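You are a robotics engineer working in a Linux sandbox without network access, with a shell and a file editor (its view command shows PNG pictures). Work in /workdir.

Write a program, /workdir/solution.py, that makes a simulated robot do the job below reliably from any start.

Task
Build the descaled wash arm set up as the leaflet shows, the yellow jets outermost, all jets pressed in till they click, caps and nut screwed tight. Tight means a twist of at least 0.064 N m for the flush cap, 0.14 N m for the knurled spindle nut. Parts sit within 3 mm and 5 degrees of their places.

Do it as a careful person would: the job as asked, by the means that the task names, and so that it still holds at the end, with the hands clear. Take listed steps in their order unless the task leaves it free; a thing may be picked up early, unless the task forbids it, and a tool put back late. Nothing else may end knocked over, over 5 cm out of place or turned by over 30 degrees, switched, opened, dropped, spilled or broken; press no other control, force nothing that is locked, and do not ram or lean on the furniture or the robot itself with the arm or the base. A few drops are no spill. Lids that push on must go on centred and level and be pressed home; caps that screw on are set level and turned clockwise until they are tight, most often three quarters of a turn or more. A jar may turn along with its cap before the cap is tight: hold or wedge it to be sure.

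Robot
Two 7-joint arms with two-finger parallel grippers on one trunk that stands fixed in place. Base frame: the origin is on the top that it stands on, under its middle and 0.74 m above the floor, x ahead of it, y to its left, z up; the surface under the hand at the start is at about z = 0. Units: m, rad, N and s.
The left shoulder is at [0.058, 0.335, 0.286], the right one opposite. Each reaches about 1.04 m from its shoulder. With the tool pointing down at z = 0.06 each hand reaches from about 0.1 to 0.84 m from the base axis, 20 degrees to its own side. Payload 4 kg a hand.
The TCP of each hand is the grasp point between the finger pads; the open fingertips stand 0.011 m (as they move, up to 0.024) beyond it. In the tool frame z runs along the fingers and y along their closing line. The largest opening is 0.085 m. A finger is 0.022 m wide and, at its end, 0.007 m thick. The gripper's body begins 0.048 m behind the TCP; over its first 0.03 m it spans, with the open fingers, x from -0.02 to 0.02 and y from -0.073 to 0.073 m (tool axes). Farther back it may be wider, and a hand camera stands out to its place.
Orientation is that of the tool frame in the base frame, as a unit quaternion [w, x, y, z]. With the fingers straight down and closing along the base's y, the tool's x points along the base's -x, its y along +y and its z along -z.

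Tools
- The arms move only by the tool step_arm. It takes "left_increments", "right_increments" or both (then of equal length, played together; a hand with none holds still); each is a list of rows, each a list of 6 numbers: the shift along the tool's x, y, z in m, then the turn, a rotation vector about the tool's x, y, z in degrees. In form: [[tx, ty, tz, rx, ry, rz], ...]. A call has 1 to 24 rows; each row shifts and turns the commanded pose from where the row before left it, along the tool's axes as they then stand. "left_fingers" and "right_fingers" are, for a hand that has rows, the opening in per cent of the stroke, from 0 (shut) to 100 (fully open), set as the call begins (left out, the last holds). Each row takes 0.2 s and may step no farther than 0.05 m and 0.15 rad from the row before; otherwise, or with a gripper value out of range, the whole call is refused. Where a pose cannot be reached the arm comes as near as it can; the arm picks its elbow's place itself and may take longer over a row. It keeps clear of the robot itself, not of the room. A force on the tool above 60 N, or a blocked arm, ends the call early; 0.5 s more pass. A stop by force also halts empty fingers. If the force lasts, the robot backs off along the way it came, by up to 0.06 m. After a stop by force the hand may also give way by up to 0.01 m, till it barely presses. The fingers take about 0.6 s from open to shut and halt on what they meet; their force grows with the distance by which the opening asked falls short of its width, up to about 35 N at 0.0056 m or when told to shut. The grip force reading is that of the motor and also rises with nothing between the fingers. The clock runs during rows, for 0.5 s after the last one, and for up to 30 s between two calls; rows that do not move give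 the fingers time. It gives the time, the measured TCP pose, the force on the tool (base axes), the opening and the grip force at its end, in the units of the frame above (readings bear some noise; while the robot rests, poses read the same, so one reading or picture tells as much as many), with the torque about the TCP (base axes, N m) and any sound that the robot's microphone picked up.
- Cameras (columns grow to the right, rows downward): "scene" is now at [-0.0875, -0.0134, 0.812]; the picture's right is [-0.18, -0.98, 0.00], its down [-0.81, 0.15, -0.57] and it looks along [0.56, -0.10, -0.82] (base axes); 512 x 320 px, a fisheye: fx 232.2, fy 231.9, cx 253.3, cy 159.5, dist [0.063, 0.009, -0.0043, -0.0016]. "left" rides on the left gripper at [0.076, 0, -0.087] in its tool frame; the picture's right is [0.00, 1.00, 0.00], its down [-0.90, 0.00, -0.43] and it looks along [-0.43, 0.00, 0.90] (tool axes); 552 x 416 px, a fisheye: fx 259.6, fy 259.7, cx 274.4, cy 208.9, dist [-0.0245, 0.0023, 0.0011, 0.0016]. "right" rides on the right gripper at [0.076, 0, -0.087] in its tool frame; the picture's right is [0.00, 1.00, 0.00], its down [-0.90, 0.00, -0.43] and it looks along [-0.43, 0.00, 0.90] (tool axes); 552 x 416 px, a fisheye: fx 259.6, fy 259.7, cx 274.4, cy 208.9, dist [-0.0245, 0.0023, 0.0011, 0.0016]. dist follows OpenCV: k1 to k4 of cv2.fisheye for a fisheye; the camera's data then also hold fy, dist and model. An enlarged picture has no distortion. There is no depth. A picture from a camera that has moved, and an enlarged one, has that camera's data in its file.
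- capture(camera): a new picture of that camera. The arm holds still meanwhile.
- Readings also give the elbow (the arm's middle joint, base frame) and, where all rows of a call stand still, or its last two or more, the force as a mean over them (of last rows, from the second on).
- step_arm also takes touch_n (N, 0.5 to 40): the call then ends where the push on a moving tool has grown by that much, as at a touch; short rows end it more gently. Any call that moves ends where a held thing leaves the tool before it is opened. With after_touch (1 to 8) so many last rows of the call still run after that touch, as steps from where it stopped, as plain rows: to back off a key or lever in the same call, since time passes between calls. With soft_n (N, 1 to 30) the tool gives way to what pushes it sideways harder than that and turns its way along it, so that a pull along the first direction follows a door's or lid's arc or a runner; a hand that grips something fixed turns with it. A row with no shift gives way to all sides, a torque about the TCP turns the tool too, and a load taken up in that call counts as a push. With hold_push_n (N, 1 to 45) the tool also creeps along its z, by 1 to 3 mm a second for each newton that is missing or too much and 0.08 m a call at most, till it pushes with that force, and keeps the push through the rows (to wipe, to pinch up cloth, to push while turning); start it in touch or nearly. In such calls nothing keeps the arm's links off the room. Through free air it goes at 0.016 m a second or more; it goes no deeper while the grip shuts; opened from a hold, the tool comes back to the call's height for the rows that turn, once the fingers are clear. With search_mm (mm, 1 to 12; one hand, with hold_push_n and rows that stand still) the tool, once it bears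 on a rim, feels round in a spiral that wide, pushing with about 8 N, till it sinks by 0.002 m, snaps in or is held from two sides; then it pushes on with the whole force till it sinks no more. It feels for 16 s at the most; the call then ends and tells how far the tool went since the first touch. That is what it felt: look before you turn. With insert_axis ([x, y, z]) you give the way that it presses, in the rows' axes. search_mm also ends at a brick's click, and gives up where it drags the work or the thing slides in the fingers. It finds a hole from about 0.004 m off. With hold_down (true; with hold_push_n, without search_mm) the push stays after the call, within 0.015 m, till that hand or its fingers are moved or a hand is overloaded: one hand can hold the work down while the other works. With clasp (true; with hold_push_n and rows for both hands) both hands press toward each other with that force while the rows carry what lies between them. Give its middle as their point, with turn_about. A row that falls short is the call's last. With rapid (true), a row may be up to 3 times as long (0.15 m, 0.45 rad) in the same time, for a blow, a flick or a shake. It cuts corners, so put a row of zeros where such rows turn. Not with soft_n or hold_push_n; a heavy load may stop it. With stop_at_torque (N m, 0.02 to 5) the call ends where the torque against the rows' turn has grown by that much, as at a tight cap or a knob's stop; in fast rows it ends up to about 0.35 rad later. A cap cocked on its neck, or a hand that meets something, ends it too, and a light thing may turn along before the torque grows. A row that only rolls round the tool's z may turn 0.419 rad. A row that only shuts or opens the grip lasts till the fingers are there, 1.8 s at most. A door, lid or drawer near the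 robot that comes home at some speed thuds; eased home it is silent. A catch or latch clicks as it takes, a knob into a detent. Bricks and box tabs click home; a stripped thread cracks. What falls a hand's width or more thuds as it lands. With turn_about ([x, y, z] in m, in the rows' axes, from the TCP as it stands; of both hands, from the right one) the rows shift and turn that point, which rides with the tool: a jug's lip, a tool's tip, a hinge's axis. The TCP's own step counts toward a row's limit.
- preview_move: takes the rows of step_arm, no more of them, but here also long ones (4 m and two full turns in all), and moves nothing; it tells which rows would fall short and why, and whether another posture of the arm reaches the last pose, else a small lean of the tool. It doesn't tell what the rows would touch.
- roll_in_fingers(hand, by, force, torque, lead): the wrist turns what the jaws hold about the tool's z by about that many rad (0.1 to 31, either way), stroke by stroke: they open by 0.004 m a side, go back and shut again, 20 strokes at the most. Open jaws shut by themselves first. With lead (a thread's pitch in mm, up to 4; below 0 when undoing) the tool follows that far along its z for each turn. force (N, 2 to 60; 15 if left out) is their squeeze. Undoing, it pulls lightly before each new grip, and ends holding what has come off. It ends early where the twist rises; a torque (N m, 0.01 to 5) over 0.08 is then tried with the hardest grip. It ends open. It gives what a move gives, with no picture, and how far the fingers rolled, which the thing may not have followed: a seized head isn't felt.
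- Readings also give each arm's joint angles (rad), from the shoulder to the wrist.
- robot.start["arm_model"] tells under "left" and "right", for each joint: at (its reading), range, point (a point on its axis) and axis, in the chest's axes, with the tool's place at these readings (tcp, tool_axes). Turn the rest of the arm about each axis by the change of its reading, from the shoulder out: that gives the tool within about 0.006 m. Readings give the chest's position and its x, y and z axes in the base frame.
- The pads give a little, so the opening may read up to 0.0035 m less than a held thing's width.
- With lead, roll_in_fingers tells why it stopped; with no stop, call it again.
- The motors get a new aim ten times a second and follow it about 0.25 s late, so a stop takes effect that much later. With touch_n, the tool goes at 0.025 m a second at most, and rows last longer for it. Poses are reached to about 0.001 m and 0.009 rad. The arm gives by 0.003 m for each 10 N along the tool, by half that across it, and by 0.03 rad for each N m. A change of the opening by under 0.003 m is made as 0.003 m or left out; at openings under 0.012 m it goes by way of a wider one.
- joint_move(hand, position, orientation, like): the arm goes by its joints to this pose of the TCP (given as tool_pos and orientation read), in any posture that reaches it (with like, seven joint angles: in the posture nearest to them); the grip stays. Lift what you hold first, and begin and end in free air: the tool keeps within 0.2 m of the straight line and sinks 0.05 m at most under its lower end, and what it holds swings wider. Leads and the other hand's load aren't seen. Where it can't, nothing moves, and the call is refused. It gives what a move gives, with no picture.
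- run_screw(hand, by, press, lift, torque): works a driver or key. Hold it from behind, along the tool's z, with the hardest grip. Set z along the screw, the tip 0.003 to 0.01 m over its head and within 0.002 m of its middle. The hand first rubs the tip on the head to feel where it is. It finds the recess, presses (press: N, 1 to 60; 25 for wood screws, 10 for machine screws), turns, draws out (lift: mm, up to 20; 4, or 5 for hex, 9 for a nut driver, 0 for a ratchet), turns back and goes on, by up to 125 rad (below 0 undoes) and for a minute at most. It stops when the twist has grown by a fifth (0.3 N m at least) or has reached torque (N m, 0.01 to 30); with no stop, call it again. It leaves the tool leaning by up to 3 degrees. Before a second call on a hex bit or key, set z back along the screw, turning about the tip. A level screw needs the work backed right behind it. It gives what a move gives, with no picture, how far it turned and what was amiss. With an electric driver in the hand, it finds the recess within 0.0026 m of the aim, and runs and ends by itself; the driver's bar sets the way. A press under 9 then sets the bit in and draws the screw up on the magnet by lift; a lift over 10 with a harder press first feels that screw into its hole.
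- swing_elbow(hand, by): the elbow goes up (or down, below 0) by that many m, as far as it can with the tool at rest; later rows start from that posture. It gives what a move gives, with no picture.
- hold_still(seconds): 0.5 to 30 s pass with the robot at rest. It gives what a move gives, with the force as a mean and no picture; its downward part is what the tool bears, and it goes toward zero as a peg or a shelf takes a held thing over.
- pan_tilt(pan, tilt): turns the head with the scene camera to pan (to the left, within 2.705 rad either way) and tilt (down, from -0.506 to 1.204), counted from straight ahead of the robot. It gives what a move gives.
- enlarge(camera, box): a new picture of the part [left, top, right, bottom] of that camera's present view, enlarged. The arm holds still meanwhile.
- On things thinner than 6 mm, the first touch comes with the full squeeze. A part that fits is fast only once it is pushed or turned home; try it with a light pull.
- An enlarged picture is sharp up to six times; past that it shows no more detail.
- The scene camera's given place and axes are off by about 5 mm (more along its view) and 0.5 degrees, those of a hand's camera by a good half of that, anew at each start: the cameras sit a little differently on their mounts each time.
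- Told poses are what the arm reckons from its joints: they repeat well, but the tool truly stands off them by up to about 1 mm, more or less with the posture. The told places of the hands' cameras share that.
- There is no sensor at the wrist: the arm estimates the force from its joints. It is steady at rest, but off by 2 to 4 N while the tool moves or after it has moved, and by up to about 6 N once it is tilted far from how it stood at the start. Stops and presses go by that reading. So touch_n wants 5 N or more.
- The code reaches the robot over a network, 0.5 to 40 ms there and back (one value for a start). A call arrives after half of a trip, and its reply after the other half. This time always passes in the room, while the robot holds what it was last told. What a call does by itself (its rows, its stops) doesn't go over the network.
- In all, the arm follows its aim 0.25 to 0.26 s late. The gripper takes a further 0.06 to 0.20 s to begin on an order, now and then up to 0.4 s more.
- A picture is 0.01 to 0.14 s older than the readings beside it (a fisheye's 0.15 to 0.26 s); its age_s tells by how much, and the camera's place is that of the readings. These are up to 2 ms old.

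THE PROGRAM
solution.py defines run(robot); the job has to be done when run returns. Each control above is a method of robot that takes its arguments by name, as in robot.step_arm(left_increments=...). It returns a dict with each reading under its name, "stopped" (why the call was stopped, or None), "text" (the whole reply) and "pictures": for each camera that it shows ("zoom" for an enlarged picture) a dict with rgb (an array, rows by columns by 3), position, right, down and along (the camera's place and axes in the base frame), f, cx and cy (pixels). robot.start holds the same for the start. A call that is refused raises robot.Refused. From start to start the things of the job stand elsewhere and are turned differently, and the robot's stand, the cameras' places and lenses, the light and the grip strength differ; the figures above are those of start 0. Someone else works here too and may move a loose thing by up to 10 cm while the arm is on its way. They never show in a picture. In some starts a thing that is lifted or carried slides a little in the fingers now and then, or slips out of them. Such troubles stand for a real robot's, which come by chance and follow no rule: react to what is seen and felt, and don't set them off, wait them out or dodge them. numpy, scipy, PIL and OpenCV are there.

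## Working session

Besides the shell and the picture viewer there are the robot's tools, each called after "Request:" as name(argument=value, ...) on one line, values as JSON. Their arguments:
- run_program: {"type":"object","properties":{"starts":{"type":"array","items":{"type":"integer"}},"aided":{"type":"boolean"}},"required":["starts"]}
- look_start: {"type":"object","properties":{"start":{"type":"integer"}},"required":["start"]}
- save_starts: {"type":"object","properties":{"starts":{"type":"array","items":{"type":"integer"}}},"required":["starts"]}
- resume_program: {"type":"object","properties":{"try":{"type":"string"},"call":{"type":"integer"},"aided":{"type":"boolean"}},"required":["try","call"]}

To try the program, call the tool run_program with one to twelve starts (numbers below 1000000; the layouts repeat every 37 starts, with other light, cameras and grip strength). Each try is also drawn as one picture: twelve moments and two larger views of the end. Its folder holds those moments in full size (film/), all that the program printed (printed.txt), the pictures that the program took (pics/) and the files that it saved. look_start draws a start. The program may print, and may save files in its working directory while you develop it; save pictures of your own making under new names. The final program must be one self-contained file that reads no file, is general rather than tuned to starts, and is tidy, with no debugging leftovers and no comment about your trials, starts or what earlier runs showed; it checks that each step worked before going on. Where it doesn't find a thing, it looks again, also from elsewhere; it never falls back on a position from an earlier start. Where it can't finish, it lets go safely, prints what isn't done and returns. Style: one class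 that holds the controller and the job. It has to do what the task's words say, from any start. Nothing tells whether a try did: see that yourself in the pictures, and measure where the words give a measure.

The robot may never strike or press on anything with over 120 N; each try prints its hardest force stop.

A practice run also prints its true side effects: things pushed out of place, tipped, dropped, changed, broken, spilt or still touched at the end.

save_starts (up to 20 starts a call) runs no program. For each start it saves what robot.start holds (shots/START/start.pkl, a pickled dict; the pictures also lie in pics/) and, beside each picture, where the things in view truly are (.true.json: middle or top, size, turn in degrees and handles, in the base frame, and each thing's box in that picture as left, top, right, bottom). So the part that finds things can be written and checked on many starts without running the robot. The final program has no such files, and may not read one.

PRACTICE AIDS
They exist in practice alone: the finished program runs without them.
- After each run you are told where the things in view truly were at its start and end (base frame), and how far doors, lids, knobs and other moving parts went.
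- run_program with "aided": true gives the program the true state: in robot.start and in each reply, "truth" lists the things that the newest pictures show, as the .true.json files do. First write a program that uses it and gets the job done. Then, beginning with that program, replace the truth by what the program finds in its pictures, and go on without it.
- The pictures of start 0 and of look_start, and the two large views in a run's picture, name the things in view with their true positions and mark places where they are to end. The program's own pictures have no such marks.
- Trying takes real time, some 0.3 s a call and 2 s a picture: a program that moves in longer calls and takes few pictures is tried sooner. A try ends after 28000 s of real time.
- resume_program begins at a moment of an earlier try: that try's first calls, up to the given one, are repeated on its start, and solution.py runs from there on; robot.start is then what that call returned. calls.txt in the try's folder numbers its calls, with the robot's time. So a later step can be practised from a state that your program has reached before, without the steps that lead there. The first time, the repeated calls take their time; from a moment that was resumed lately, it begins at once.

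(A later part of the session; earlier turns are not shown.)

```bash
cd /workdir; cat src/70_job.py; cat dev/mc.py
```

```text
    # ---- The job

    def free_places(self, part, hand):
        """Poses in which a part can be set down on the open table near it, handy for a hand or for both. Places
        that this try has already used are left out."""
        places = table_grid(self.plate, (-180, 261), (-460, 461), 20, 0).reshape(-1, 3)
        built = block(self.plate, (-75, 75), (-230, 230), (0, 100))
        solids = [solid for solid in self.solids(part) if solid.high[2] > 1] + [built]
        if part.kind in BARS:
            poses = (frame(places[:, None], self.plate[:3, :3]) @ turned(UP, np.arange(0, 180, 30))).reshape(-1, 4, 4)
        else:
            poses = frame(places)
        spheres = self.part_spheres(part.kind)
        centres = carry(poses, spheres[:, :3])
        gaps = np.minimum(sphere_gaps(centres * (1, 1, 0.2), spheres[:, 3], solids, 45.0),
                          carry(np.linalg.inv(self.plate), centres)[..., 0] - TABLE_EDGE - 60).min(axis=1)
        places, found = poses[:, :3, 3], []
        costs = np.where(gaps < 12, np.inf, np.linalg.norm(places - part.pose[:3, 3], axis=1) / 250 - gaps / 15)
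        for place in self.used:
            costs[np.linalg.norm(places - place, axis=1) < 50] = np.inf
        for hands in ([hand], HANDS) * 3:
            totals = costs + sum(((np.linalg.norm((places - self.arms[each].base)[:, :2], axis=1) - 480) / 150) ** 4
                                 for each in hands)
            if np.isfinite(totals.min()):
                found.append(poses[np.argmin(totals)])
                costs[np.linalg.norm(places - found[-1][:3, 3], axis=1) < 70] = np.inf
        return found

    def fitting_grips(self, kind, pose):
        """The grips with which a part can be set on its place."""
        slants = (0,) if kind in TWISTS else (0, 22, 32) if kind in BARS else SLANTS
        poses = [pose]
        if kind in SHAPES and SHAPES[kind].symmetric:
            poses.append(pose @ frame(SHAPES[kind].height * UP) @ turned(EX, 180))
        return [grip for pose in poses for grip in self.grips(kind, pose, slants, True)]

    def plan_fitting(self, part, goal):
        """Ways to take a part and to set it on its place, or None."""
        solids = self.solids(part)
        picks = self.pick_ways(self.fitting_grips(part.kind, part.pose), solids)
        return self.best_pair(part.kind, picks, [goal], solids, self.rim(part.kind, goal) + 35)

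    @staticmethod
    def rim(kind, goal):
        """The height of a part's foot at which it first meets what it goes on."""
        return goal[2, 3] + 9 if kind == 'cap' or 'jet' in kind else SPINDLE_TOP

    def stances(self, part, hand):
        """Lists of poses in which to lay a part aside: the right way up, or else lying, or still upside down."""
        places = self.free_places(part, hand)
        stances = [places] if 'jet' not in part.kind or part.pose[2, 2] > 0.7 else []
        if part.kind in SHAPES:
            shape = SHAPES[part.kind]
            lying = frame((-shape.height / 2, 0, shape.radius)) @ turned(EY, 90)
            stances.append([place @ turned(UP, yaw) @ lying for place in places for yaw in range(0, 360, 30)])
            if part.pose[2, 2] < -0.7:
                stances.append([raised(place, shape.height) @ turned(EX, 180) for place in places])
        return stances if places else []

    def ready_poses(self, part, poses):
        """Of a list of like poses, the best from which a part can go straight to the next place for its kind. For a
        cap or nut that lies, they are those from which it can be stood upright."""
        kind, solids, options = part.kind, self.solids(part), []
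        goal = next(self.goal(y, z) for each, y, z in STEPS[self.done:] if each == kind)
        fitting = self.fitting_grips(kind, poses[0])
        grips = self.styles(sorted(fitting or self.grips(kind, poses[0], SLANTS, True), key=lambda grip: grip.cost))
        for hand in HANDS:
            goals, top = ([goal], self.rim(kind, goal) + 35) if fitting else (self.free_places(part, hand), 60)
            puts = self.put_ways([hand], kind, goals, grips.values(), solids, top)
            puts = {way.grip.style: way for way in reversed(puts)}
            options += [(way.cost + way.grip.cost + puts[way.grip.style].cost, way.goal) for way in self.put_ways(
                [hand], kind, poses, [grips[style] for style in puts], solids, 70)]
        return [poses[k] for k in {k for cost, k in options if cost < min(options)[0] + 1.2}]

    def loose_picks(self, part, solids):
        """Yields lists of ways to take a part in any manner, the surer ones first."""
        grips = self.grips(part.kind, part.pose, (0, 22) if part.kind in BARS else range(0, 181, 15), False)
        if part.kind in SHAPES:
            grips += self.grips(part.kind, part.pose, SLANTS, True)
        yield self.pick_ways(grips, solids)
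        if abs(part.pose[2, 2]) < 0.7:
            yield self.pick_ways(self.pinches(part.kind, part.pose), solids)

    def plan_aside(self, part):
        """Ways to take a part and to lay it where it is easy to take, or None."""
        solids = self.solids(part)
        for picks in filter(None, self.loose_picks(part, solids)):
            stances = self.stances(part, picks[0].hand)
            for poses in itertools.chain((self.ready_poses(part, poses) for poses in stances), stances):
                ways = self.best_pair(part.kind, picks, poses, solids, 60)
                if ways:
                    return ways
        return None

    def move_aside(self, part):
        """Lays a part where it is easy to take; tells whether there is a way to."""
        ways = self.plan_aside(part)
        if ways:
            self.take(part, ways[0])
            self.set_aside(ways[1])
        return bool(ways)

    def make_room(self, place, *but):
        """Moves aside the loose part that is nearest to a place; tells whether there is one."""
        near = [(sphere_gaps(place[None], 0, self.part_solids(part.kind, part.pose), 90.0)[0], k)
                for k, part in enumerate(self.parts) if not part.placed and not any(part is other for other in but)]
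        return any(self.move_aside(self.parts[k]) for gap, k in sorted(near) if gap < 90)

    def put_back(self):
        """Lays aside the part that a failed step has left in the hand."""
        hand, part = self.held.hand, self.held.part
        self.check_held()
        self.rise(hand, self.tool(hand)[2, 3] + SPINDLE_TOP + 35 - part.pose[2, 3], 6)
        grip = Record(hold=self.held.grip, width=self.held.width + 1)
        for drop, poses in itertools.product((0, 4, 9, 16), self.stances(part, hand)):
            for way in self.put_ways([hand], part.kind, raised(np.array(poses), drop), [grip], self.solids(), 60)[:1]:
                return self.set_aside(way)
        raise Trouble(f'there is no room for the {part.kind}')

    def fetch(self, kind, goal):
        """Takes a loose part of a kind so that it can go on its place; gives the way to set it there."""
        self.search([kind])
        for _ in range(5):
            loose = sorted((part for part in self.parts if part.kind == kind and not part.placed),
                           key=lambda part: np.linalg.norm((part.pose - goal)[:3, 3]))
            for part in loose:
                ways = self.plan_fitting(part, goal)
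                if ways:
                    self.take(part, ways[0])
                    return ways[1]
            if not self.pick_ways(self.fitting_grips(kind, goal), self.solids(*loose)):
                moved = self.make_room(goal[:3, 3])
            else:
                moved = (any(self.move_aside(part) for part in loose)
                         or any(self.make_room(self.middle(part), part) for part in loose))
            if not moved:
                break
        for part in loose:
            self.locate(part)
        raise Trouble(f'no {kind} is found that a hand can take')

    def clear_plate(self):
        """Moves away what would be in the way of the wash arms, or out of reach beside them."""
        built = [block(self.plate, (-30, 30), (-207, 207), (0, 120))]
        for part in [part for part in self.parts if not part.placed and part.kind != 'wide arm']:
            spheres = self.part_spheres(part.kind)
            gap = sphere_gaps(carry(part.pose, spheres[:, :3]), spheres[:, 3], built, 90.0).min()
            if gap < 0 or gap < 90 and not any(self.loose_picks(part, self.solids(part) + built)):
                if not self.move_aside(part) and self.make_room(self.middle(part), part):
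                    self.move_aside(part)

    def set_on(self, kind, goal):
        """Fetches a part and sets it on its place; a cap or the nut is started on its thread."""
        if kind == 'wide arm':
            self.clear_plate()
        way = self.fetch(kind, goal)
        part, seat, rim = self.held.part, goal[2, 3], self.rim(kind, goal)
        base = Record(kind='plate', pose=self.plate) if rim == SPINDLE_TOP else self.part('wide arm')
        if kind in TWISTS or 'jet' in kind:
            rims = [(rim, 2 if kind in TWISTS else 6)]
        else:
            rims = [(rim, 6), (THREAD_FOOT, 5)] + [(CRADLE_TOP, 8)] * (kind == 'wide arm')
            rims += [(seat + 21, 2) if kind == 'bush' else (seat + 2, 0)]
        self.insert(way, rims, base)
        self.lower(way, seat - 1, 1)
        if kind in TWISTS:
            turn = np.clip(math.degrees(self.wrist_room(way.hand, self.joints(way.hand)) - 0.3), 8, 120)
            self.step(way.hand, [(0, 0, 0, 0, 0, turn / 8)] * 8, hold_push_n=7, stop_at_torque=TWISTS[kind])
        self.release(way)
        return part

    def install(self, kind, goal):
        """One try at a step of the leaflet. It goes on from where a former try has left the part."""
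        part = next((part for part in self.parts if part.kind == kind and not part.placed
                     and self.sits(part, goal, STARTED.get(kind, 2.2))), None) or self.set_on(kind, goal)
        fast = self.press(part, goal) if kind in PRESSED else self.tighten(part, goal) if kind in TWISTS else True
        self.locate(part, fitted=True)
        if not self.sits(part, goal, 2.2):
            raise Trouble(f'the {kind} does not sit right')
        if not fast:
            raise Trouble(f'the {kind} is not fast')
        part.placed = True
        if kind in BARS:
            ahead = unit(part.pose[:3, 1] * (1, 1, 0))
            part.pose = frame((*carry(part.pose, 22 * UP)[:2], goal[2, 3]),
                              np.column_stack([np.cross(ahead, UP), ahead, UP]))

    @staticmethod
    def sits(part, goal, height):
        """Whether a part is on its place or at most so far above it."""
        error, half = np.linalg.inv(goal) @ part.pose, FIGURES[part.kind].height / 2 * UP
        x, y, z = carry(error, half) - half
        tilt = angle_between(error[:3, 2], UP)
        if part.kind in BARS:
            straight = tilt < 4 and abs(error[0, 1]) < 0.04
        else:
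            straight = min(tilt, 180 - tilt if SHAPES[part.kind].symmetric else tilt) < 5
        return straight and math.hypot(x, y) < 2.5 and -2.5 < z < height

    def part(self, kind):
        return next(part for part in self.parts if part.kind == kind)

    def goal(self, y, z):
        """A part's place: on the spindle, or on the wide arm as that lies."""
        arm = next((part.pose for part in self.parts if y and part.placed and part.kind == 'wide arm'), self.plate)
        ahead = arm[:3, 1] * np.sign(arm[:3, 1] @ self.plate[:3, 1])
        return frame((*(arm[:2, 3] + y * ahead[:2]), z), self.plate[:3, :3])

    def check_thin_arm(self):
        """The thin arm turns freely: makes sure that it has stayed in line."""
        part, goal = self.part('thin arm'), self.goal(*next(place for kind, *place in STEPS if kind == 'thin arm'))
        if not (self.measure(part, 40) and self.sits(part, goal, 2.5)):
            part.pose = goal
            self.swing_back(part, goal)
            raise Trouble('the thin arm was not seen in line')

    def persevere(self, task, tries, action):
        """Carries out an action, trying again in other ways after mishaps."""
        self.setbacks = []
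        for _ in range(tries):
            self.attempt, self.used = None, []
            try:
                self.free_hands()
                return action()
            except (Trouble, self.robot.Refused) as trouble:
                print(f'{task}: {trouble}')
                self.setbacks = self.setbacks + [self.attempt] if self.attempt else []
        raise Trouble(f'{task} does not work')

    def free_hands(self):
        """Leaves nothing in the fingers, and both hands above the work."""
        if self.held:
            self.put_back()
        for hand in HANDS:
            self.rise(hand, SPINDLE_TOP + 20)

    def let_go(self):
        """Lowers what may still be held till it touches, opens the fingers and takes both arms away."""
        if self.held:
            hand = self.held.hand
            self.sink(hand, self.held_pose()[2, 3], 4)
            self.set_fingers(hand, self.opening(hand) + 10)
            self.held = None
        for hand in HANDS:
            self.rise(hand, SPINDLE_TOP + 50)
            self.park(hand)

    def run(self):
        try:
            self.persevere('finding the plate', 2, self.calibrate)
            self.persevere('finding the parts', 2, self.survey)
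            for kind, y, z in STEPS:
                self.persevere(f'fitting the {kind}', 10, lambda: self.install(kind, self.goal(y, z)))
                self.done += 1
            self.persevere('lining up the thin arm', 4, self.check_thin_arm)
            print('The wash arm set is built.')
        except Trouble as trouble:
            left = ', '.join(kind for kind, _, _ in STEPS[self.done:])
            print(f'Not done: {trouble}.' + f' Still to be fitted: {left}.' * bool(left))
        finally:
            self.let_go()


def run(robot):
    WashArmJob(robot).run()
"""Offline Monte Carlo of the fetch planner. usage: mc.py first last out [kinds]"""
from off import *
import sys, os
FILES=[f for f in sorted(glob.glob('/workdir/runs/0[34]*/state_*.pkl')) if os.path.exists('/workdir/shots/%s/start.pkl'%f.split('start')[1].split('/')[0])]
class Sim(Mech):
    moves=0
    def take(s,part,way): s.attempt=way; s.held=Record(hand=way.hand,part=part,grip=None,pinched=way.grip.style[0]=='pinch'); s.trace.append('%s:%s'%(part.kind,way.grip.style))
    def approach(s,way): s.attempt=way
    def settle(s,*a): pass
    def aim(s,*a): pass
    def over(s,*a): pass
    def lower(s,*a): pass
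    def release(s,way):
        p=s.held.part; s.held=None; s.moves+=1
        pose=way.spin
        if abs(pose[2,2])<0.5:
            pose=frame(pose[:3,3]+np.append(s.rng.normal(0,1.5,2),0),turned(UP,s.rng.normal(0,3))[:3,:3]@pose[:3,:3])
        p.pose=pose; s.trace.append('->'+loc(s,pose))
    def locate(s,*a,**k): pass
    def search(s,*a,**k): pass
def case(seed,kinds=None):
    rng=np.random.default_rng(seed)
    while True:
        f=FILES[rng.integers(len(FILES))]; st=int(f.split('start')[1].split('/')[0]); d=pickle.load(open(f,'rb'))
        done=sum(p.placed for p in d['parts'])
        if done<16 and STEPS[done][0] in SHAPES and (not kinds or STEPS[done][0] in kinds) and any(p.kind==STEPS[done][0] and not p.placed for p in d['parts']): break
    s=Sim(Record(start=pickle.load(open(f'/workdir/shots/{st}/start.pkl','rb')))); s.__dict__.update(d); s.set_plate(s.plate); s.done=done; s.rng=rng; s.trace=[]
    s.fixtures=[relax(s.fixtures[0])]+s.fixtures[1:]
    kind,y,z=STEPS[done]; loose=[p for p in s.parts if p.kind==kind and not p.placed]; part=loose[rng.integers(len(loose))]
    s.parts=[p for p in s.parts if p is part or not any(p is q for q in loose)]
    sh=SHAPES[kind]; sol=[x for x in s.solids(part) if x.high[2]>1]
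    real=[Record(**{**x.__dict__,'half':x.half-(2,0,0)}) if k==0 else x for k,x in enumerate(s.fixtures)]
    sol=[x for x in s.stand+s.room+real+s.solids_of(s.parts,[part]) if x.high[2]>1]
    zs=np.linspace(0,sh.height,8); r,h=np.transpose(sh.profile); around=turned(UP,np.arange(0,360,22.5))[:,:3,0]
    skin=np.vstack([np.interp(q,h,r)*around+q*UP for q in zs]+[sh.rings.reshape(-1,3),np.outer(zs,UP)])
    while True:
        how=rng.choice(['up','down','lie'],p={'washer':(1,0,0),'spacer':(.5,0,.5),'cap':(.35,.35,.3),'nut':(.4,.1,.5),'bush':(.2,.4,.4)}.get(kind,(.05,0,.95)))
        base={'up':np.eye(4),'down':frame(sh.height*UP)@turned(EX,180),'lie':frame((-sh.height/2,0,sh.radius))@turned(EY,90)}[how]
        p=np.array([rng.uniform(-190,330),rng.uniform(-450,450),0]); yaw=rng.uniform(0,360)
        level=rng.choice([0,0,0,5,8.5,10])
        def at(p): return s.plate@frame(p+(0,0,level+0.05))@turned(UP,yaw)@base
        def gap(p): return sphere_gaps(carry(at(p),skin),0,sol).min()
        def held(p): return level==0 or sphere_gaps(carry(s.plate,p+(0,0,level-0.5))[None],0,sol)[0]<0
        if gap(p)<0 or not held(p): continue
        lp=carry(np.linalg.inv(frame(s.fixtures[0].centre,s.fixtures[0].axes)),carry(s.plate,p))
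        if lp[0]>0 and abs(lp[1])<215: continue
        touch=rng.random()<0.4
        if touch:
            step=turned(UP,rng.uniform(0,360))[:3,0]
            for _ in range(150):
                if gap(p+step)<0 or not held(p+step): break
                p=p+step
            else: continue
            if not held(p+step): touch=False
        break
    part.pose=at(p); s.info='%d %s %s %s %s %s'%(seed,f.split('runs/')[1][:-4],kind,how,'TOUCH' if touch else 'free',loc(s,part.pose)); s.target=part
    return s,kind,s.goal(y,z)
def relax(x): return Record(**{**x.__dict__,'half':x.half-(2,0,0)}) if x.half[0]>21.5 else x
def trial(seed,kinds=None):
    s,kind,goal=case(seed,kinds); t=time.time(); ok=False; s.setbacks=[]
    for k in range(2):
        try: s.attempt=None; s.used=[]; s.fetch(kind,goal); ok=True; break
        except Trouble:
            s.setbacks=s.setbacks+[s.attempt] if s.attempt else []
            if not s.moves: break
    return '%s %d %.0fs %s %s'%('ok' if ok else 'FAIL',s.moves,time.time()-t,s.info,' '.join(s.trace[:8]) if not ok or s.moves>2 else '')
if __name__=='__main__':
    seeds=range(int(sys.argv[1]),int(sys.argv[2])) if sys.argv[1].isdigit() else [int(l.split()[3]) for l in open(sys.argv[1])][int(sys.argv[2])::2]
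    with open(sys.argv[3],'w') as out:
        for seed in seeds: print(trial(seed,sys.argv[4:]),file=out,flush=True)
```

```bash
cd /workdir; cat src/41_look.py src/43_find.py src/44_track.py; cat dev/run.py dev/mech.py
```

```text
    def zoom(self, camera, target, size):
        """An enlarged picture of a place, about size mm across."""
        whole = self.lenses[camera]
        eye = self.tool(camera) @ CAMERA
        height, width = whole.rgb.shape[:2]
        distance = np.linalg.norm(target - eye[:3, 3])
        span = 2 * whole.focus[0] * math.atan2(size / 2, distance)
        span = int(np.clip(span, 60, height))
        left, top = np.clip(self.project(whole, target, eye) - span / 2, 0, (width - span, height - span)).astype(int)
        reply = self.call('enlarge', camera=camera, box=[int(v) for v in (left, top, left + span, top + span)])
        return self.picture(camera, reply['pictures']['zoom'], distance + size / 2)

    @staticmethod
    def hidden(eyes, targets, solids, margin):
        """For camera places and targets, whether something comes within the margin of the line of sight."""
        rays = eyes - targets
        points = np.reshape(targets, (-1, 1, 3)) + (3 + 2 * margin) * unit(rays)[:, None]
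        points = points + 0.8 * np.linspace(0, 1, 32)[:, None] ** 2 * rays[:, None]
        return sphere_gaps(points, 0, solids, margin + 1).min(axis=1) < margin

    def look(self, target, distance, size, hands=HANDS, lean=15, earlier=(), but=(), off=20):
        """Takes a hand camera to a view of a place that leans from the vertical by about so many degrees and differs
        from the earlier views, and gives the picture. off: the place's angle from the tool's z in that view."""
        solids, options = self.solids(), []
        ray = turned(EY, -off)[:3, 2]
        axes = np.array([turned(UP, yaw) @ turned(EX, side) @ turned(EY, 180 + slant) for yaw in range(0, 360, 20)
                         for slant in (-20, -5, 10, 25, 40) for side in (-20, 0, 20)] * 2)[:, :3, :3]
        ranges = distance * np.repeat([1, 1.25], len(axes) // 2)
        eyes = target - ranges[:, None] * (axes @ ray)
        costs = ((angle_between(eyes - target, UP) - lean) / 15) ** 2 + 4 * (ranges / distance - 1)
        costs += 6 * self.hidden(eyes, target, self.solids(*but), 4.0)
        for view in earlier:
            costs += 4 * np.maximum(1 - angle_between(eyes - target, view.told[:3, 3] - target) / 35, 0)
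            costs += 1.5 * np.maximum(1 - angle_between(axes[:, :, 1], view.told[:3, 0]) / 90, 0)
        for hand in hands:
            poses = frame(eyes - axes @ CAMERA[:3, 3], axes)
            fingers, body = hand_spheres(FULL_OPENING)
            spheres = np.vstack([fingers[::4], body])
            clear = sphere_gaps(carry(poses, spheres[:, :3]), spheres[:, 3], solids, 30.0).min(axis=1) > 20
            _, postures, totals = self.postures_for(hand, poses[clear], costs[clear], solids, most=300)
            totals += 0.4 * self.joint_distance(postures, self.joints(hand)) + (self.parked == hand)
            options += [(total, hand, posture) for total, posture in zip(totals, postures)]
        for _, hand, posture in sorted(options, key=lambda option: option[0])[:40:13]:
            try:
                self.travel(hand, posture)
            except Trouble:
                continue
            self.set_fingers(hand, FULL_OPENING)
            return self.zoom(hand, target, size)
        return None

    def looks(self, targets, hands=HANDS, lean=25, but=()):
        """Pictures by one camera from different sides, of targets given as place, distance and size."""
        views = []
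        for target in targets:
            view = views and self.look(*target, [views[0].camera], lean, views, but)
            view = view or self.look(*target, hands, lean, views, but)
            views += [view] if view else []
        if not views:
            raise Trouble('no camera gets a view')
        return views

    # ---- Finding things in wide views

    def find_leaflet(self, views):
        """The leaflet as a solid, from its boldest print."""
        dark = np.vstack([np.linspace(*stroke, 8) for stroke in LEAFLET_PRINT])
        light = np.array([(up, y) for up in (22, 74) for y in np.linspace(-50, -192, 8)] + [(50, -204), (50, -32)] * 2
                         + [(up + 15 * side, y) for up, y in dark[32:] for side in (-1, 1)]
                         + [(up - 19, y + 4) for up, y in dark[16:24]])
        points = np.column_stack([np.vstack([dark, light]), np.zeros(len(dark) + len(light))])
        weights = np.append(np.full(len(dark), 1 / len(dark)), np.full(len(light), -1 / len(light)))
        shades = []
        for view in views:
            grey = cv2.GaussianBlur(view.rgb.mean(axis=2, dtype=np.float32), (0, 0), 2)
            paper = cv2.dilate(grey, np.ones((51, 51), np.uint8))
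            shades.append(np.clip(2 * (0.75 - grey / (paper + 1)) / 0.3, -0.5, 1) * view.free)
        best = self.plate @ frame((280, -30, 0))
        for steps in ((np.arange(-90, 91, 10), np.arange(-200, 201, 10), np.arange(-18, 19, 3)),
                      (np.arange(-8, 9, 2), np.arange(-12, 13, 3), np.arange(-3, 3.1, 0.75)),
                      (np.arange(-2, 2.1, 0.5), np.arange(-3, 4, 1), np.arange(-1, 1.1, 0.25))):
            x, y, yaw = np.array(list(itertools.product(*steps))).T
            poses = best @ frame(np.column_stack([x, y, 0 * x])) @ turned(UP, yaw)
            places = carry(poses @ turned(EY, LEAFLET_LEAN - 90), points)
            best = poses[np.argmax(sum(self.sample(shade, self.project(view, places)) @ weights
                                       for view, shade in zip(views, shades)))]
        reach = (-LEAFLET_REACH - 4, LEAFLET_REACH + 4)
        return [block(best @ turned(EY, LEAFLET_LEAN), (-2, 40), reach, (0, LEAFLET_HEIGHT + 5)),
                block(best, (40, 195), reach, (0, 70))]

    def mosaic(self, views, grid, evidence):
        """Evidence drawn from the colours on a level grid, mainly from the view that is most nearly overhead."""
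        total, weight = 0.0, 1e-9
        for view in views:
            colours, seen = self.from_above(view, grid)
            share = seen * np.exp(-(angle_between(view.told[:3, 3] - grid, UP) / 20) ** 2)
            total, weight = total + share * evidence(colours), weight + share
        return total / weight

    def find_boards(self, views):
        """The blue boards and the arm rest, as solids."""
        solids = []
        for board in BOARDS:
            grid = table_grid(self.plate, (-160, 340), board.zone, 2.0, 8)
            blue = self.mosaic(views, grid, lambda colours: self.likeness('board', colours))

            def paint(x, y, size=board.size):
                outside = np.maximum(np.abs(x) - size[0], np.abs(y) - size[1])
                return np.select([outside < -12, outside < 0, outside < 10], [0.2, 1.0, -1.0])
            score, pose = self.match_outline(blue, grid, 2.0, paint, 140, np.arange(-30, 30.1, 1))
            if score > 0.3:
                solids += [block(pose, x, y, (0, top)) for x, y, top in board.blocks]
                solids += [post(pose, x, y, radius, (0, top)) for x, y, radius, top in board.posts]
        return solids

    def find_bar(self, kind, views):
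        """A wash arm, by its row of dark ports or brass nozzles; None if the pictures don't show it."""
        bar, pitch = BARS[kind], 2.0
        disc, small = (cv2.getStructuringElement(cv2.MORPH_ELLIPSE, (size, size)) for size in (11, 5))

        def studs(colours):
            if kind == 'thin arm':
                brass = self.likeness('bush', colours).astype(np.float32)
                return cv2.dilate(cv2.morphologyEx(brass, cv2.MORPH_TOPHAT, disc[::2, ::2].repeat(2, 0)), small)
            around = cv2.morphologyEx(colours, cv2.MORPH_CLOSE, disc)
            holes = np.clip((0.65 - colours.max(axis=2) / (around.min(axis=2) + 1)) / 0.2, 0, 1)
            return cv2.dilate((holes * self.likeness('washer', around)).astype(np.float32), small)

        def paint(x, y):
            off = np.hypot(x[..., None], np.abs(y)[..., None] - bar.studs).min(axis=2)
            return np.select([off < 5, (off > 15) & (off < 19)], [1.0, -0.2])
        grid = table_grid(self.plate, (-260, 380), (-400, 400), pitch, bar.stud_top + 9)
        score, pose = self.match_outline(self.mosaic(views, grid, studs), grid, pitch, paint, 200,
                                         np.arange(-90, 90, 1.0))
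        return Record(kind=kind, pose=raised(pose, 9), placed=False, doubted=False) if score > 0.5 else None

    def spots(self, view, level):
        """Places at a height where a picture suggests round parts, as records."""
        pitch, found = 1.5, []
        eye = self.eye(view)
        middle = carry(np.linalg.inv(self.plate), eye[:3, 3] - eye[:3, 2] * eye[2, 3] / min(eye[2, 2], -0.3))
        grid = table_grid(self.plate, *(middle[:2, None] + (-340, 340)), pitch, level)
        colours, seen = self.from_above(view, grid)
        x, y, _ = carry(np.linalg.inv(self.plate), grid).transpose(2, 0, 1)
        seen &= angle_between(eye[:3, 3] - grid, UP) < 50
        seen &= x > TABLE_EDGE if level == ON_TABLE else (np.abs(x) < 45) & (np.abs(y) < 220)
        field, rings = self.edge_field(colours, seen), []
        for turn in np.exp(2j * np.pi * np.arange(20) / 20):
            rim = (field / turn ** 2).real
            rings.append(np.max([np.roll(rim, (-round(step.real), -round(step.imag)), (0, 1))
                                 for step in turn * np.arange(12.5, 18, pitch) / pitch], axis=0))
        rings = np.sort(np.clip(rings, 0, 0.5), axis=0)[2:14].mean(axis=0) / 0.5
        disc = cv2.getStructuringElement(cv2.MORPH_ELLIPSE, (11, 11)).astype(np.float32)
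        for kinds in LOOKALIKES:
            if kinds[0] in HUES:
                scores = cv2.GaussianBlur(seen * self.likeness(kinds[0], colours), (0, 0), 6 / pitch)
            else:
                tinted = np.max([self.likeness(kind, colours) for kind in HUES], axis=0)
                scores = rings * (cv2.filter2D(tinted, -1, disc / disc.sum()) < 0.6)
            for _ in range(12):
                cell = np.unravel_index(np.argmax(scores), scores.shape)
                if scores[cell] < 0.4:
                    break
                found.append(Record(kinds=kinds, place=grid[cell], score=scores[cell],
                                    slant=10 + angle_between(eye[:3, 3] - grid[cell], UP)))
                scores[np.linalg.norm(grid - grid[cell], axis=2) < 18] = 0
        return found

    def shows(self, view, place, solids):
        """Whether a picture has a free view of a place."""
        around = place + np.array([(x, y, 0) for x in (-12, 0, 12) for y in (-12, 0, 12)])
        return (self.sample(view.free, self.project(view, around)[None]).all()
                and not self.hidden(view.told[None, :3, 3], place, solids, 0.0)[0])

    def judge(self, kind, pose, views, freedom, span, solids):
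        """Fits a round part to the pictures; its support also tells how well the colours suit it."""
        part = self.fit(kind, pose, views, freedom, span, solids=solids)
        core = carry(part.pose, SHAPES[kind].core)
        shares = [self.likeness(kind, colours[seen & ~self.hidden(view.told[:3, 3], core, solids, 0.0)])
                  for view in views for colours, seen in [self.from_above(view, core[None])]]
        part.support *= min(np.concatenate(shares + [[0]]).mean() / 0.6, 1.0)
        return part

    @staticmethod
    def rested(kind, pose, solids):
        """A loose part's pose, set onto the surface that it nearly lies on."""
        points = carry(pose, SHAPES[kind].rings.reshape(-1, 3) if kind in SHAPES else [(0, 0, 0)])
        lowest, lifts = points[points[:, 2] < points[:, 2].min() + 1.5], np.arange(-1.5, 3.1, 0.25)
        inside = sphere_gaps(lowest[:, None] + np.outer(lifts, UP), 0, solids) < 0
        return raised(pose, max(lifts[np.argmin(inside, axis=1)][inside[:, 0] & ~inside[:, -1]], default=0))

    def recognise(self, kinds, views, place, solids, *expected):
        """The loose round part that best explains the pictures near a place."""
        def judged(kind, pose, span):
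            part = self.judge(kind, pose, views, (2, 2, 2, 10, 10, 10), span, solids)
            part.support *= np.clip(1.3 + sphere_gaps(carry(part.pose, SHAPES[kind].core), 0, solids).min() / 5, 0, 1)
            return part
        fits = [judged(kind, pose, 2.0) for kind in kinds for pose in self.guesses(kind, views, place) + list(expected)]
        for k in range(12):
            best = max(fits, key=lambda fit: fit.support)
            axis = best.pose[:3, 2]
            resting = unit(axis * (1, 1, 0) if abs(axis[2]) < 0.7 else axis * UP)
            axis = resting if k % 2 == 0 else unit(axis + self.random.normal(0, 0.12, 3))
            pivot = FIGURES[best.kind].height * self.random.uniform(0.4, 1) * UP
            origin = carry(best.pose, pivot) + self.random.normal(0, 0.5, 3)
            fits.append(judged(best.kind, along(origin, axis) @ frame(-pivot), 1.2))
        best = max(fits, key=lambda fit: fit.support)
        best.pose = self.rested(best.kind, best.pose, solids)
        return best

    def find_spots(self, views, level):
        """The places where the pictures agree that a round part may lie, the likeliest first."""
        tall = [solid for solid in self.solids() if solid.high[2] > 20]
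        spots = [spot for view in views for spot in self.spots(view, level) if self.shows(view, spot.place, tall)]
        found = []
        while spots:
            first = max(spots, key=lambda spot: spot.score)
            same = [spot.kinds == first.kinds and np.linalg.norm(spot.place - first.place) < 19 for spot in spots]
            peers, spots = list(itertools.compress(spots, same)), list(itertools.compress(spots, np.logical_not(same)))
            place = np.average([spot.place for spot in peers], 0, [spot.score / spot.slant ** 2 for spot in peers])
            witnesses = sum(self.shows(view, place, tall) for view in views)
            score = sum(spot.score for spot in peers) / (max(witnesses, len(peers)) + 0.3)
            found.append(Record(kinds=first.kinds, place=place, score=score))
        return sorted(found, key=lambda spot: -spot.score)

    @staticmethod
    def middle(part):
        return carry(part.pose, FIGURES[part.kind].height / 2 * UP)

    # ---- Keeping track of things

    def calibrate(self):
        """Finds the plate, turning the head as far as need be, and calibrates the hands on it."""
        views = list(self.lenses.values())
        for pans in ((), (0, 0.6, -0.6), (0.3, -0.3, 1.1, -1.1)):
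            for pan in pans:
                self.call('pan_tilt', pan=pan, tilt=1.0)
                views.append(self.picture('scene', self.call('capture', camera='scene')['pictures']['scene']))
            score, plate = self.find_plate(views)
            if score > (0.7 if pans else 1.0) and self.calibrate_hands(plate):
                return
        raise Trouble('the plate is not found')

    def calibrate_hands(self, plate):
        """Measures the plate, how the hands' cameras sit on their mounts, and how far the two arms disagree; tells
        whether the plate is there."""
        self.set_plate(plate)
        leaflet = plate @ frame((250, -80, 0)) @ turned(EY, LEAFLET_LEAN)
        self.fixtures, fits = [block(leaflet, (0, 200), (-260, 260), (0, 330))], {}
        targets = [(carry(plate, (0, y, z)), distance, size) for y, z, distance, size in (
            (0, 40, 330, 450), (150, 20, 200, 200), (0, 40, 330, 450), (0, 70, 220, 230), (-150, 20, 200, 200))]
        for hand in HANDS:
            views, best = self.looks(targets, [hand]), Record(pose=plate, support=0)
            for yaw, span in ((0, 12), (-1, 8), (1, 8), (0, 4), (0.3, 3), (-0.3, 3)):
                found = self.fit('plate', best.pose @ turned(UP, yaw), views, (6, 6, 0.5, 0, 0, 2), span, mount=3)
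                best = max(best, found, key=lambda fit: fit.support)
            if best.support < 0.45:
                return False
            fits[hand], self.mounts[hand] = best.pose, best.mount
        poses = np.array(list(fits.values()))
        axes = Rotation.from_matrix(poses[:, :3, :3]).mean().as_matrix()
        plate = frame(poses[:, :3, 3].mean(axis=0) * (1, 1, 0), axes)
        self.offsets.update({hand: (pose - plate)[:3, 3] for hand, pose in fits.items()})
        self.set_plate(plate)
        return True

    def sweep(self, places, lean=8):
        views = [self.look(carry(self.plate, (x, y, 10)), 380, 480, lean=lean, off=10) for x, y in places]
        return [view for view in views if view]

    def survey(self):
        """Finds the leaflet, the boards and the parts."""
        views = self.sweep(SWEEP)
        self.fixtures = self.find_leaflet(views) + self.find_boards(views)
        self.gather(views)
        self.search(self.missing())

    def missing(self):
        """The kinds of the parts that are not accounted for."""
        kinds = [kind for kind, _, _ in STEPS]
        for part in self.parts:
            kinds.remove(part.kind)
        return kinds

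    def gather(self, views):
        """Takes a close look wherever wide views suggest a part that is not accounted for."""
        for kind in BARS:
            bar = kind in self.missing() and self.find_bar(kind, views)
            if bar and self.measure(bar):
                self.parts.append(bar)
        for level in (ON_TABLE, ON_ARM) if self.done > 1 else (ON_TABLE,):
            misses = 0
            for spot in sorted(self.find_spots(views, level), key=lambda spot: spot.kinds[0] not in HUES):
                column = spot.place + np.outer((-9 * (level == ON_TABLE), 0, 9), UP)
                if (set(spot.kinds) & set(self.missing()) and spot.score > 0.12 + 0.04 * misses
                        and sphere_gaps(column, 0, self.solids_of(self.parts)).min() > 3):
                    misses += not self.identify(spot)

    def identify(self, spot):
        """Takes note of the part at a spot; tells whether it is one that was not accounted for."""
        found = self.recognise(spot.kinds, self.looks([(spot.place, 240, 110)] * 2), spot.place, self.solids())
        wanted = found.support > 0.62 and found.kind in self.missing()
        if wanted:
            self.parts.append(Record(kind=found.kind, pose=found.pose, placed=False, doubted=False))
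        return wanted

    def search(self, kinds, near=None):
        """Looks for the parts of these kinds that are not accounted for: near a place first, then ever farther."""
        rounds = [(np.add(SWEEP, (-70, 60)), 20), (SWEEP, 8), (np.add(SWEEP, (30, -60)), 35), (OUTSKIRTS, 15)]
        if near is not None:
            rounds.insert(0, (carry(np.linalg.inv(self.plate), near)[:2] + [(-50, 0), (30, 50), (30, -50)], 12))
        for places, lean in rounds:
            if set(kinds) & set(self.missing()):
                self.gather(self.sweep(places, lean))

    def close_looks(self, part, lean):
        if part.kind in BARS:
            return self.looks([(carry(part.pose, (0, y, 15)), distance, size) for y, distance, size in (
                (0, 330, 450), (-100, 240, 260), (100, 240, 260))], lean=lean, but=[part])
        target = carry(part.pose, 0.7 * SHAPES[part.kind].height * UP)
        return self.looks([(target, 240, 110)] * 2, lean=lean, but=[part])

    def measure(self, part, lean=25, fitted=False):
        """Takes a part's pose anew from close by; tells whether the part is there. fitted: it was set on its place,
        where it can be off in little but its height."""
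        views, solids, found = self.close_looks(part, lean), self.solids(part), Record(pose=part.pose, support=0)
        if part.kind in BARS:
            for height, span in ((0, 8), (-6, 6), (6, 6), (0, 2), (1, 1.5), (-1, 1.5)):
                fit = self.fit(part.kind, raised(found.pose, height), views, (5, 5, 6, 2, 4, 1.5), span,
                               part.pose[:3, :3], solids=solids)
                found = max(found, fit, key=lambda fit: fit.support)
            found.pose = self.rested(part.kind, found.pose, solids)
        elif fitted:
            found = max((self.judge(part.kind, raised(part.pose, height), views, (1.5, 1.5, 1.5, 2, 2, 0), 2.0, solids)
                         for height in (0, -2, 2, 4, 7, 11, 15, 18)), key=lambda fit: fit.support)
        else:
            found = self.recognise([part.kind], views, self.middle(part), solids, part.pose)
        if found.support < (0.38 if part.kind in BARS else 0.5):
            return False
        part.pose = found.pose
        return True

    def locate(self, part, fitted=False):
        """Measures a part that may have moved; if it is gone, looks for it and gives up the step at hand."""
        if not any(self.measure(part, lean, fitted) for lean in ((40, 25, 50) if fitted else (25, 40))):
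            self.lose(part, part.pose[:3, 3])
            raise Trouble(f'the {part.kind} is not where it was')

    def lose(self, part, near):
        """Looks for a part that was last near a place. It may have fallen onto its own place."""
        kind, y, z = STEPS[self.done]
        part.pose, self.attempt = self.goal(y, z), None
        if part.kind != kind or np.linalg.norm((near - part.pose[:3, 3])[:2]) > 80 or not self.measure(part, 40, True):
            self.parts = [other for other in self.parts if other is not part]
            self.search([part.kind], near)
import traceback, functools
def loc(s,pose):
    q=np.linalg.inv(s.plate)@pose
    return '(%.1f %.1f %.1f|%.2f %.2f %.2f%s)'%(*q[:3,3],*q[:3,2],' y%.2f'%((np.degrees(np.arctan2(q[1,0],q[0,0]))+90)%180-90))
class Dev(Mech):
    calls=0; last={}; tag=''; depth=0; t0=time.process_time(); best=None
    def log(s,*a): print('[%d %.0f]'%(s.calls,s.state['clock']),*a,flush=True,file=LOG)
    begun=0
    def joint_leg(s,hand,posture,*a):
        q=s.joints(hand); r=Mech.joint_leg(s,hand,posture,*a); print(s.calls,hand,bool(s.held),r,q.tolist(),np.round(posture,3).tolist(),s.joints(hand).tolist(),file=LEGS)
        if not r: s.log('LEG',hand,q.tolist(),np.round(posture,3).tolist(),'now',s.joints(hand).tolist(),'other',s.joints(HANDS[hand=='left']).tolist())
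        return r
    def sink(s,hand,*a):
        r=Mech.sink(s,hand,*a)
        if len(a)==3 and r>2.5: s.log('SINK short %.1f'%r,s.state['stopped'],s.force(hand),s.joints(hand),s.state['text'][:200].replace('\n',' | '))
        return r
    def persevere(s,task,*a):
        s.begun=s.calls
        if s.skip>0: s.skip-=1; return
        Mech.persevere(s,task,*a)
    skip=0
    def let_go(s):
        s.begun=s.calls; Mech.let_go(s)
    def check_thin_arm(s):
        s.log('=== FINAL'); pickle.dump({k:v for k,v in s.__dict__.items() if k in('mounts','offsets','plate','fixtures','parts','parked','n','calls','done')},open(f'state_{s.calls:04d}.pkl','wb'))
        Mech.check_thin_arm(s)
    def call(s,name,**a):
        if s.calls-s.begun>LIMIT: raise RuntimeError('too long')
        try: r=Mech.call(s,name,**a)
        except s.robot.Refused as e:
            s.calls+=1; s.log('REFUSED',name,str(e)[:100]); raise
        s.calls+=1
        if r.get('pictures'): s.last=r
        if name=='joint_move' and r['stopped']: s.log('JOINT STOP',r['stopped'])
        elif r.get('stopped') and not any(w in r['stopped'] for w in ('as was asked','left the tool','twist','torque')): s.log('STEP STOP',name,r['stopped'][:160])
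        for l in r['text'].split('\n'):
            if l.startswith('heard') or 'slid' in l or 'left the' in l or 'search' in l or 'felt' in l: s.log('TEXT',l[:200])
        if name=='roll_in_fingers' or 'search_mm' in a or 'stop_at_torque' in a:
            h=a.get('hand') or ('left' if 'left_increments' in a else 'right'); s.log('  ',name,r.get('fingers rolled'),(r['stopped'] or '')[:70],loc(s,s.tool(h)),'F',s.force(h),'M',r[h+'_moment'],'q',s.joints(h))
        return r
    def true_of(s,kind,pose):
        c=[from_truth(t) for t in s.last.get('truth',[]) if NAMES.get(t['name'])==kind]
        if not c: return ''
        k=min(range(len(c)),key=lambda k:np.linalg.norm(c[k][1][:3,3]-pose[:3,3]))
        return 'TRUE '+loc(s,c[k][1])+str([t for t in s.last['truth'] if NAMES.get(t['name'])==kind][k]['foot_top_z'])
    def zoom(s,*a):
        v=Mech.zoom(s,*a); s.n+=1; v.n=s.n
        if SAVE:
            d=dict(v.__dict__); d.update(mounts=dict(s.mounts),offsets=dict(s.offsets),plate=s.plate,tool=s.tool(v.camera),parts=[Record(**p.__dict__) for p in s.parts],fixtures=s.fixtures,held=s.held,truth=s.last.get('truth'),tag=s.tag)
            pickle.dump(d,open(f'v{s.n:03d}_{s.tag}.pkl','wb'))
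        return v
    def fit(s,kind,pose,views,*a,**k):
        f=Mech.fit(s,kind,pose,views,*a,**k); f.n=[getattr(v,'n',0) for v in views]; s.fits.append(f); return f
    def bestfit(s): 
        f=max(s.fits,key=lambda f:f.support); return f'sup {f.support:.2f} v{f.n}'
    def calibrate(s):
        s.tag='calib'; s.fits=[]; Mech.calibrate(s); s.log('plate',s.plate[:3,3],s.offsets,[round(float(f.support),2) for f in s.fits],[s.mounts[h][:3,3] for h in HANDS])
    def sweep(s,*a):
        s.tag='sweep'; v=Mech.sweep(s,*a); s.log('sweep',len(v)); s.tag='close'; return v
    def recognise(s,kinds,views,place,*a):
        f=Mech.recognise(s,kinds,views,place,*a)
        if len(a)==1: s.log('spot',f.kind,'%.2f'%f.support,f.n,loc(s,f.pose),s.true_of(f.kind,f.pose))
        return f
    def measure(s,part,*a,**k):
        s.tag='measure'; s.fits=[]; ok=Mech.measure(s,part,*a,**k); s.log('measure',part.kind,ok,s.bestfit(),loc(s,part.pose),s.true_of(part.kind,part.pose)); s.tag='close'; return ok
    def take(s,part,way):
        s.tag='take'; s.fits=[]; s.log('take',part.kind,way.hand,way.grip.style,'open',way.opening,'cost %.1f'%way.cost,loc(s,part.pose)); p0=part.pose
        try: Mech.take(s,part,way)
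        finally: s.fits and s.log('   hover fit %.2f'%s.fits[0].support,s.fits[0].n,(s.fits[0].pose-p0)[:3,3],'gap %.1f'%s.opening(way.hand))
    def gauge_grip(s,view):
        s.fits=[]; g=s.held.grip; Mech.gauge_grip(s,view); d=g.copy(); d=np.linalg.inv(s.held.grip)@g
        k=s.held.part.kind; m=FIGURES[k].height/2*UP
        s.log('   grip',s.bestfit(),len(s.fits),'moved',carry(np.linalg.inv(s.held.grip),m)-carry(np.linalg.inv(g),m),Rotation.from_matrix(d[:3,:3]).as_rotvec(degrees=True),loc(s,s.held_pose()),s.true_of(k,s.held_pose()))
    def aim(s,way,rim,base=None):
        s.tag='aim'; Mech.aim(s,way,rim,base)
        if base: s.log('   base %.2f'%s.fits[-1].support,loc(s,s.fits[-1].pose),'spin',loc(s,way.spin))
    def lower(s,way,height,stride):
        left=Mech.lower(s,way,height,stride); s.log('   lower to %.1f left %.1f'%(height,left),loc(s,s.held_pose()),'F',s.force(way.hand),'stop' if s.state['stopped'] else ''); return left
    def press(s,part,goal):
        s.pressing=[]; r=Mech.press(s,part,goal); s.log('pressed',r,' '.join(s.pressing)); s.pressing=None; return r
    pressing=None
    def tighten(s,part,goal):
        r=Mech.tighten(s,part,goal); s.log('tightened',r); return r
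    def step(s,hand,rows,*a,**k):
        r=Mech.step(s,hand,rows,*a,**k)
        if s.pressing is not None and len(rows)==1: s.pressing.append('%.1f:%.0f'%(s.tool(hand)[2,3]-fingertip(s.opening(hand)),s.force(hand)[2]))
        return r
    def move_aside(s,part,*a):
        s.log('ASIDE',part.kind,loc(s,part.pose)); r=Mech.move_aside(s,part,*a); s.log('aside done',r); return r
    def install(s,kind,goal):
        s.log('=== STEP',kind,loc(s,goal),'cpu %.0f'%(time.process_time()-s.t0))
        pickle.dump({k:v for k,v in s.__dict__.items() if k in('mounts','offsets','plate','fixtures','parts','parked','n','calls','done')},open(f'state_{s.calls:04d}.pkl','wb'))
        return Mech.install(s,kind,goal)
SAVE=True; LIMIT=450
def run(robot):
    if RESUME:
        st=pickle.load(open(f'/workdir/shots/{RESUME[0].split("start")[-1]}/start.pkl','rb'))
        s=Dev(Record(start=st)); s.robot=robot; s.state=robot.start
        s.__dict__.update(pickle.load(open(f'/workdir/runs/{RESUME[0]}/state_{RESUME[1]:04d}.pkl','rb'))); s.set_plate(s.plate)
        s.skip=2+sum(p.placed for p in s.parts); s.done=0; s.begun=s.calls
    else: s=Dev(robot)
    s.fits=[]
    global LOG,print,LEGS
    LEGS=open('legs.txt','w')
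    LOG=open('log.txt','w'); out=sys.stdout; import builtins
    def print(*a,file=None,**k): builtins.print(*a,file=file,**k) if file else (builtins.print('[%d] TROUBLE'%s.calls,*a,file=LOG,flush=True))
    try:
        if 'HOOK' in globals(): HOOK(s)
        s.run(); w='DONE' if s.done==16 else 'FAILED %d'%s.done; s.log(w,'cpu %.0f'%(time.process_time()-s.t0)); builtins.print(w)
    except Exception as e: traceback.print_exc(file=LOG); s.log('FAILED'); builtins.print('FAILED',sum(p.placed for p in s.parts),repr(e))
    LOG.close(); LEGS.close()
import sys
RESUME=None
import pickle, time
np.set_printoptions(precision=2, suppress=True, linewidth=200)
NAMES={'wide wash arm':'wide arm','thin rinse arm':'thin arm','thrust washer':'washer','hub bush':'bush','hub spacer':'spacer','wash jet':'red jet','drive jet':'yellow jet','flush cap':'cap','knurled spindle nut':'nut'}
def from_truth(t):
    kind=NAMES[t['name']]; c=np.array(t['centre'])*1000
    if kind in BARS:
        return kind, frame(c-UP*(15 if kind=='wide arm' else 12))@turned(UP,t['yaw']+90)
    y,ti=np.radians(t['yaw']),np.radians(t['tilt'])
    ax=np.array([np.cos(y)*np.sin(ti),np.sin(y)*np.sin(ti),np.cos(ti)])
    if 'jet' in kind and t['tilt']==90: c[2]=t['foot_top_z'][0]*1000+9.5 if t['foot_top_z'][0]>=0 else 9.5
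    return kind, along(c-ax*SHAPES[kind].height/2,ax)
class Mech(WashArmJob):
    n=0
    def log(s,*a): print('[%.0f]'%s.state['clock'],*a)
```

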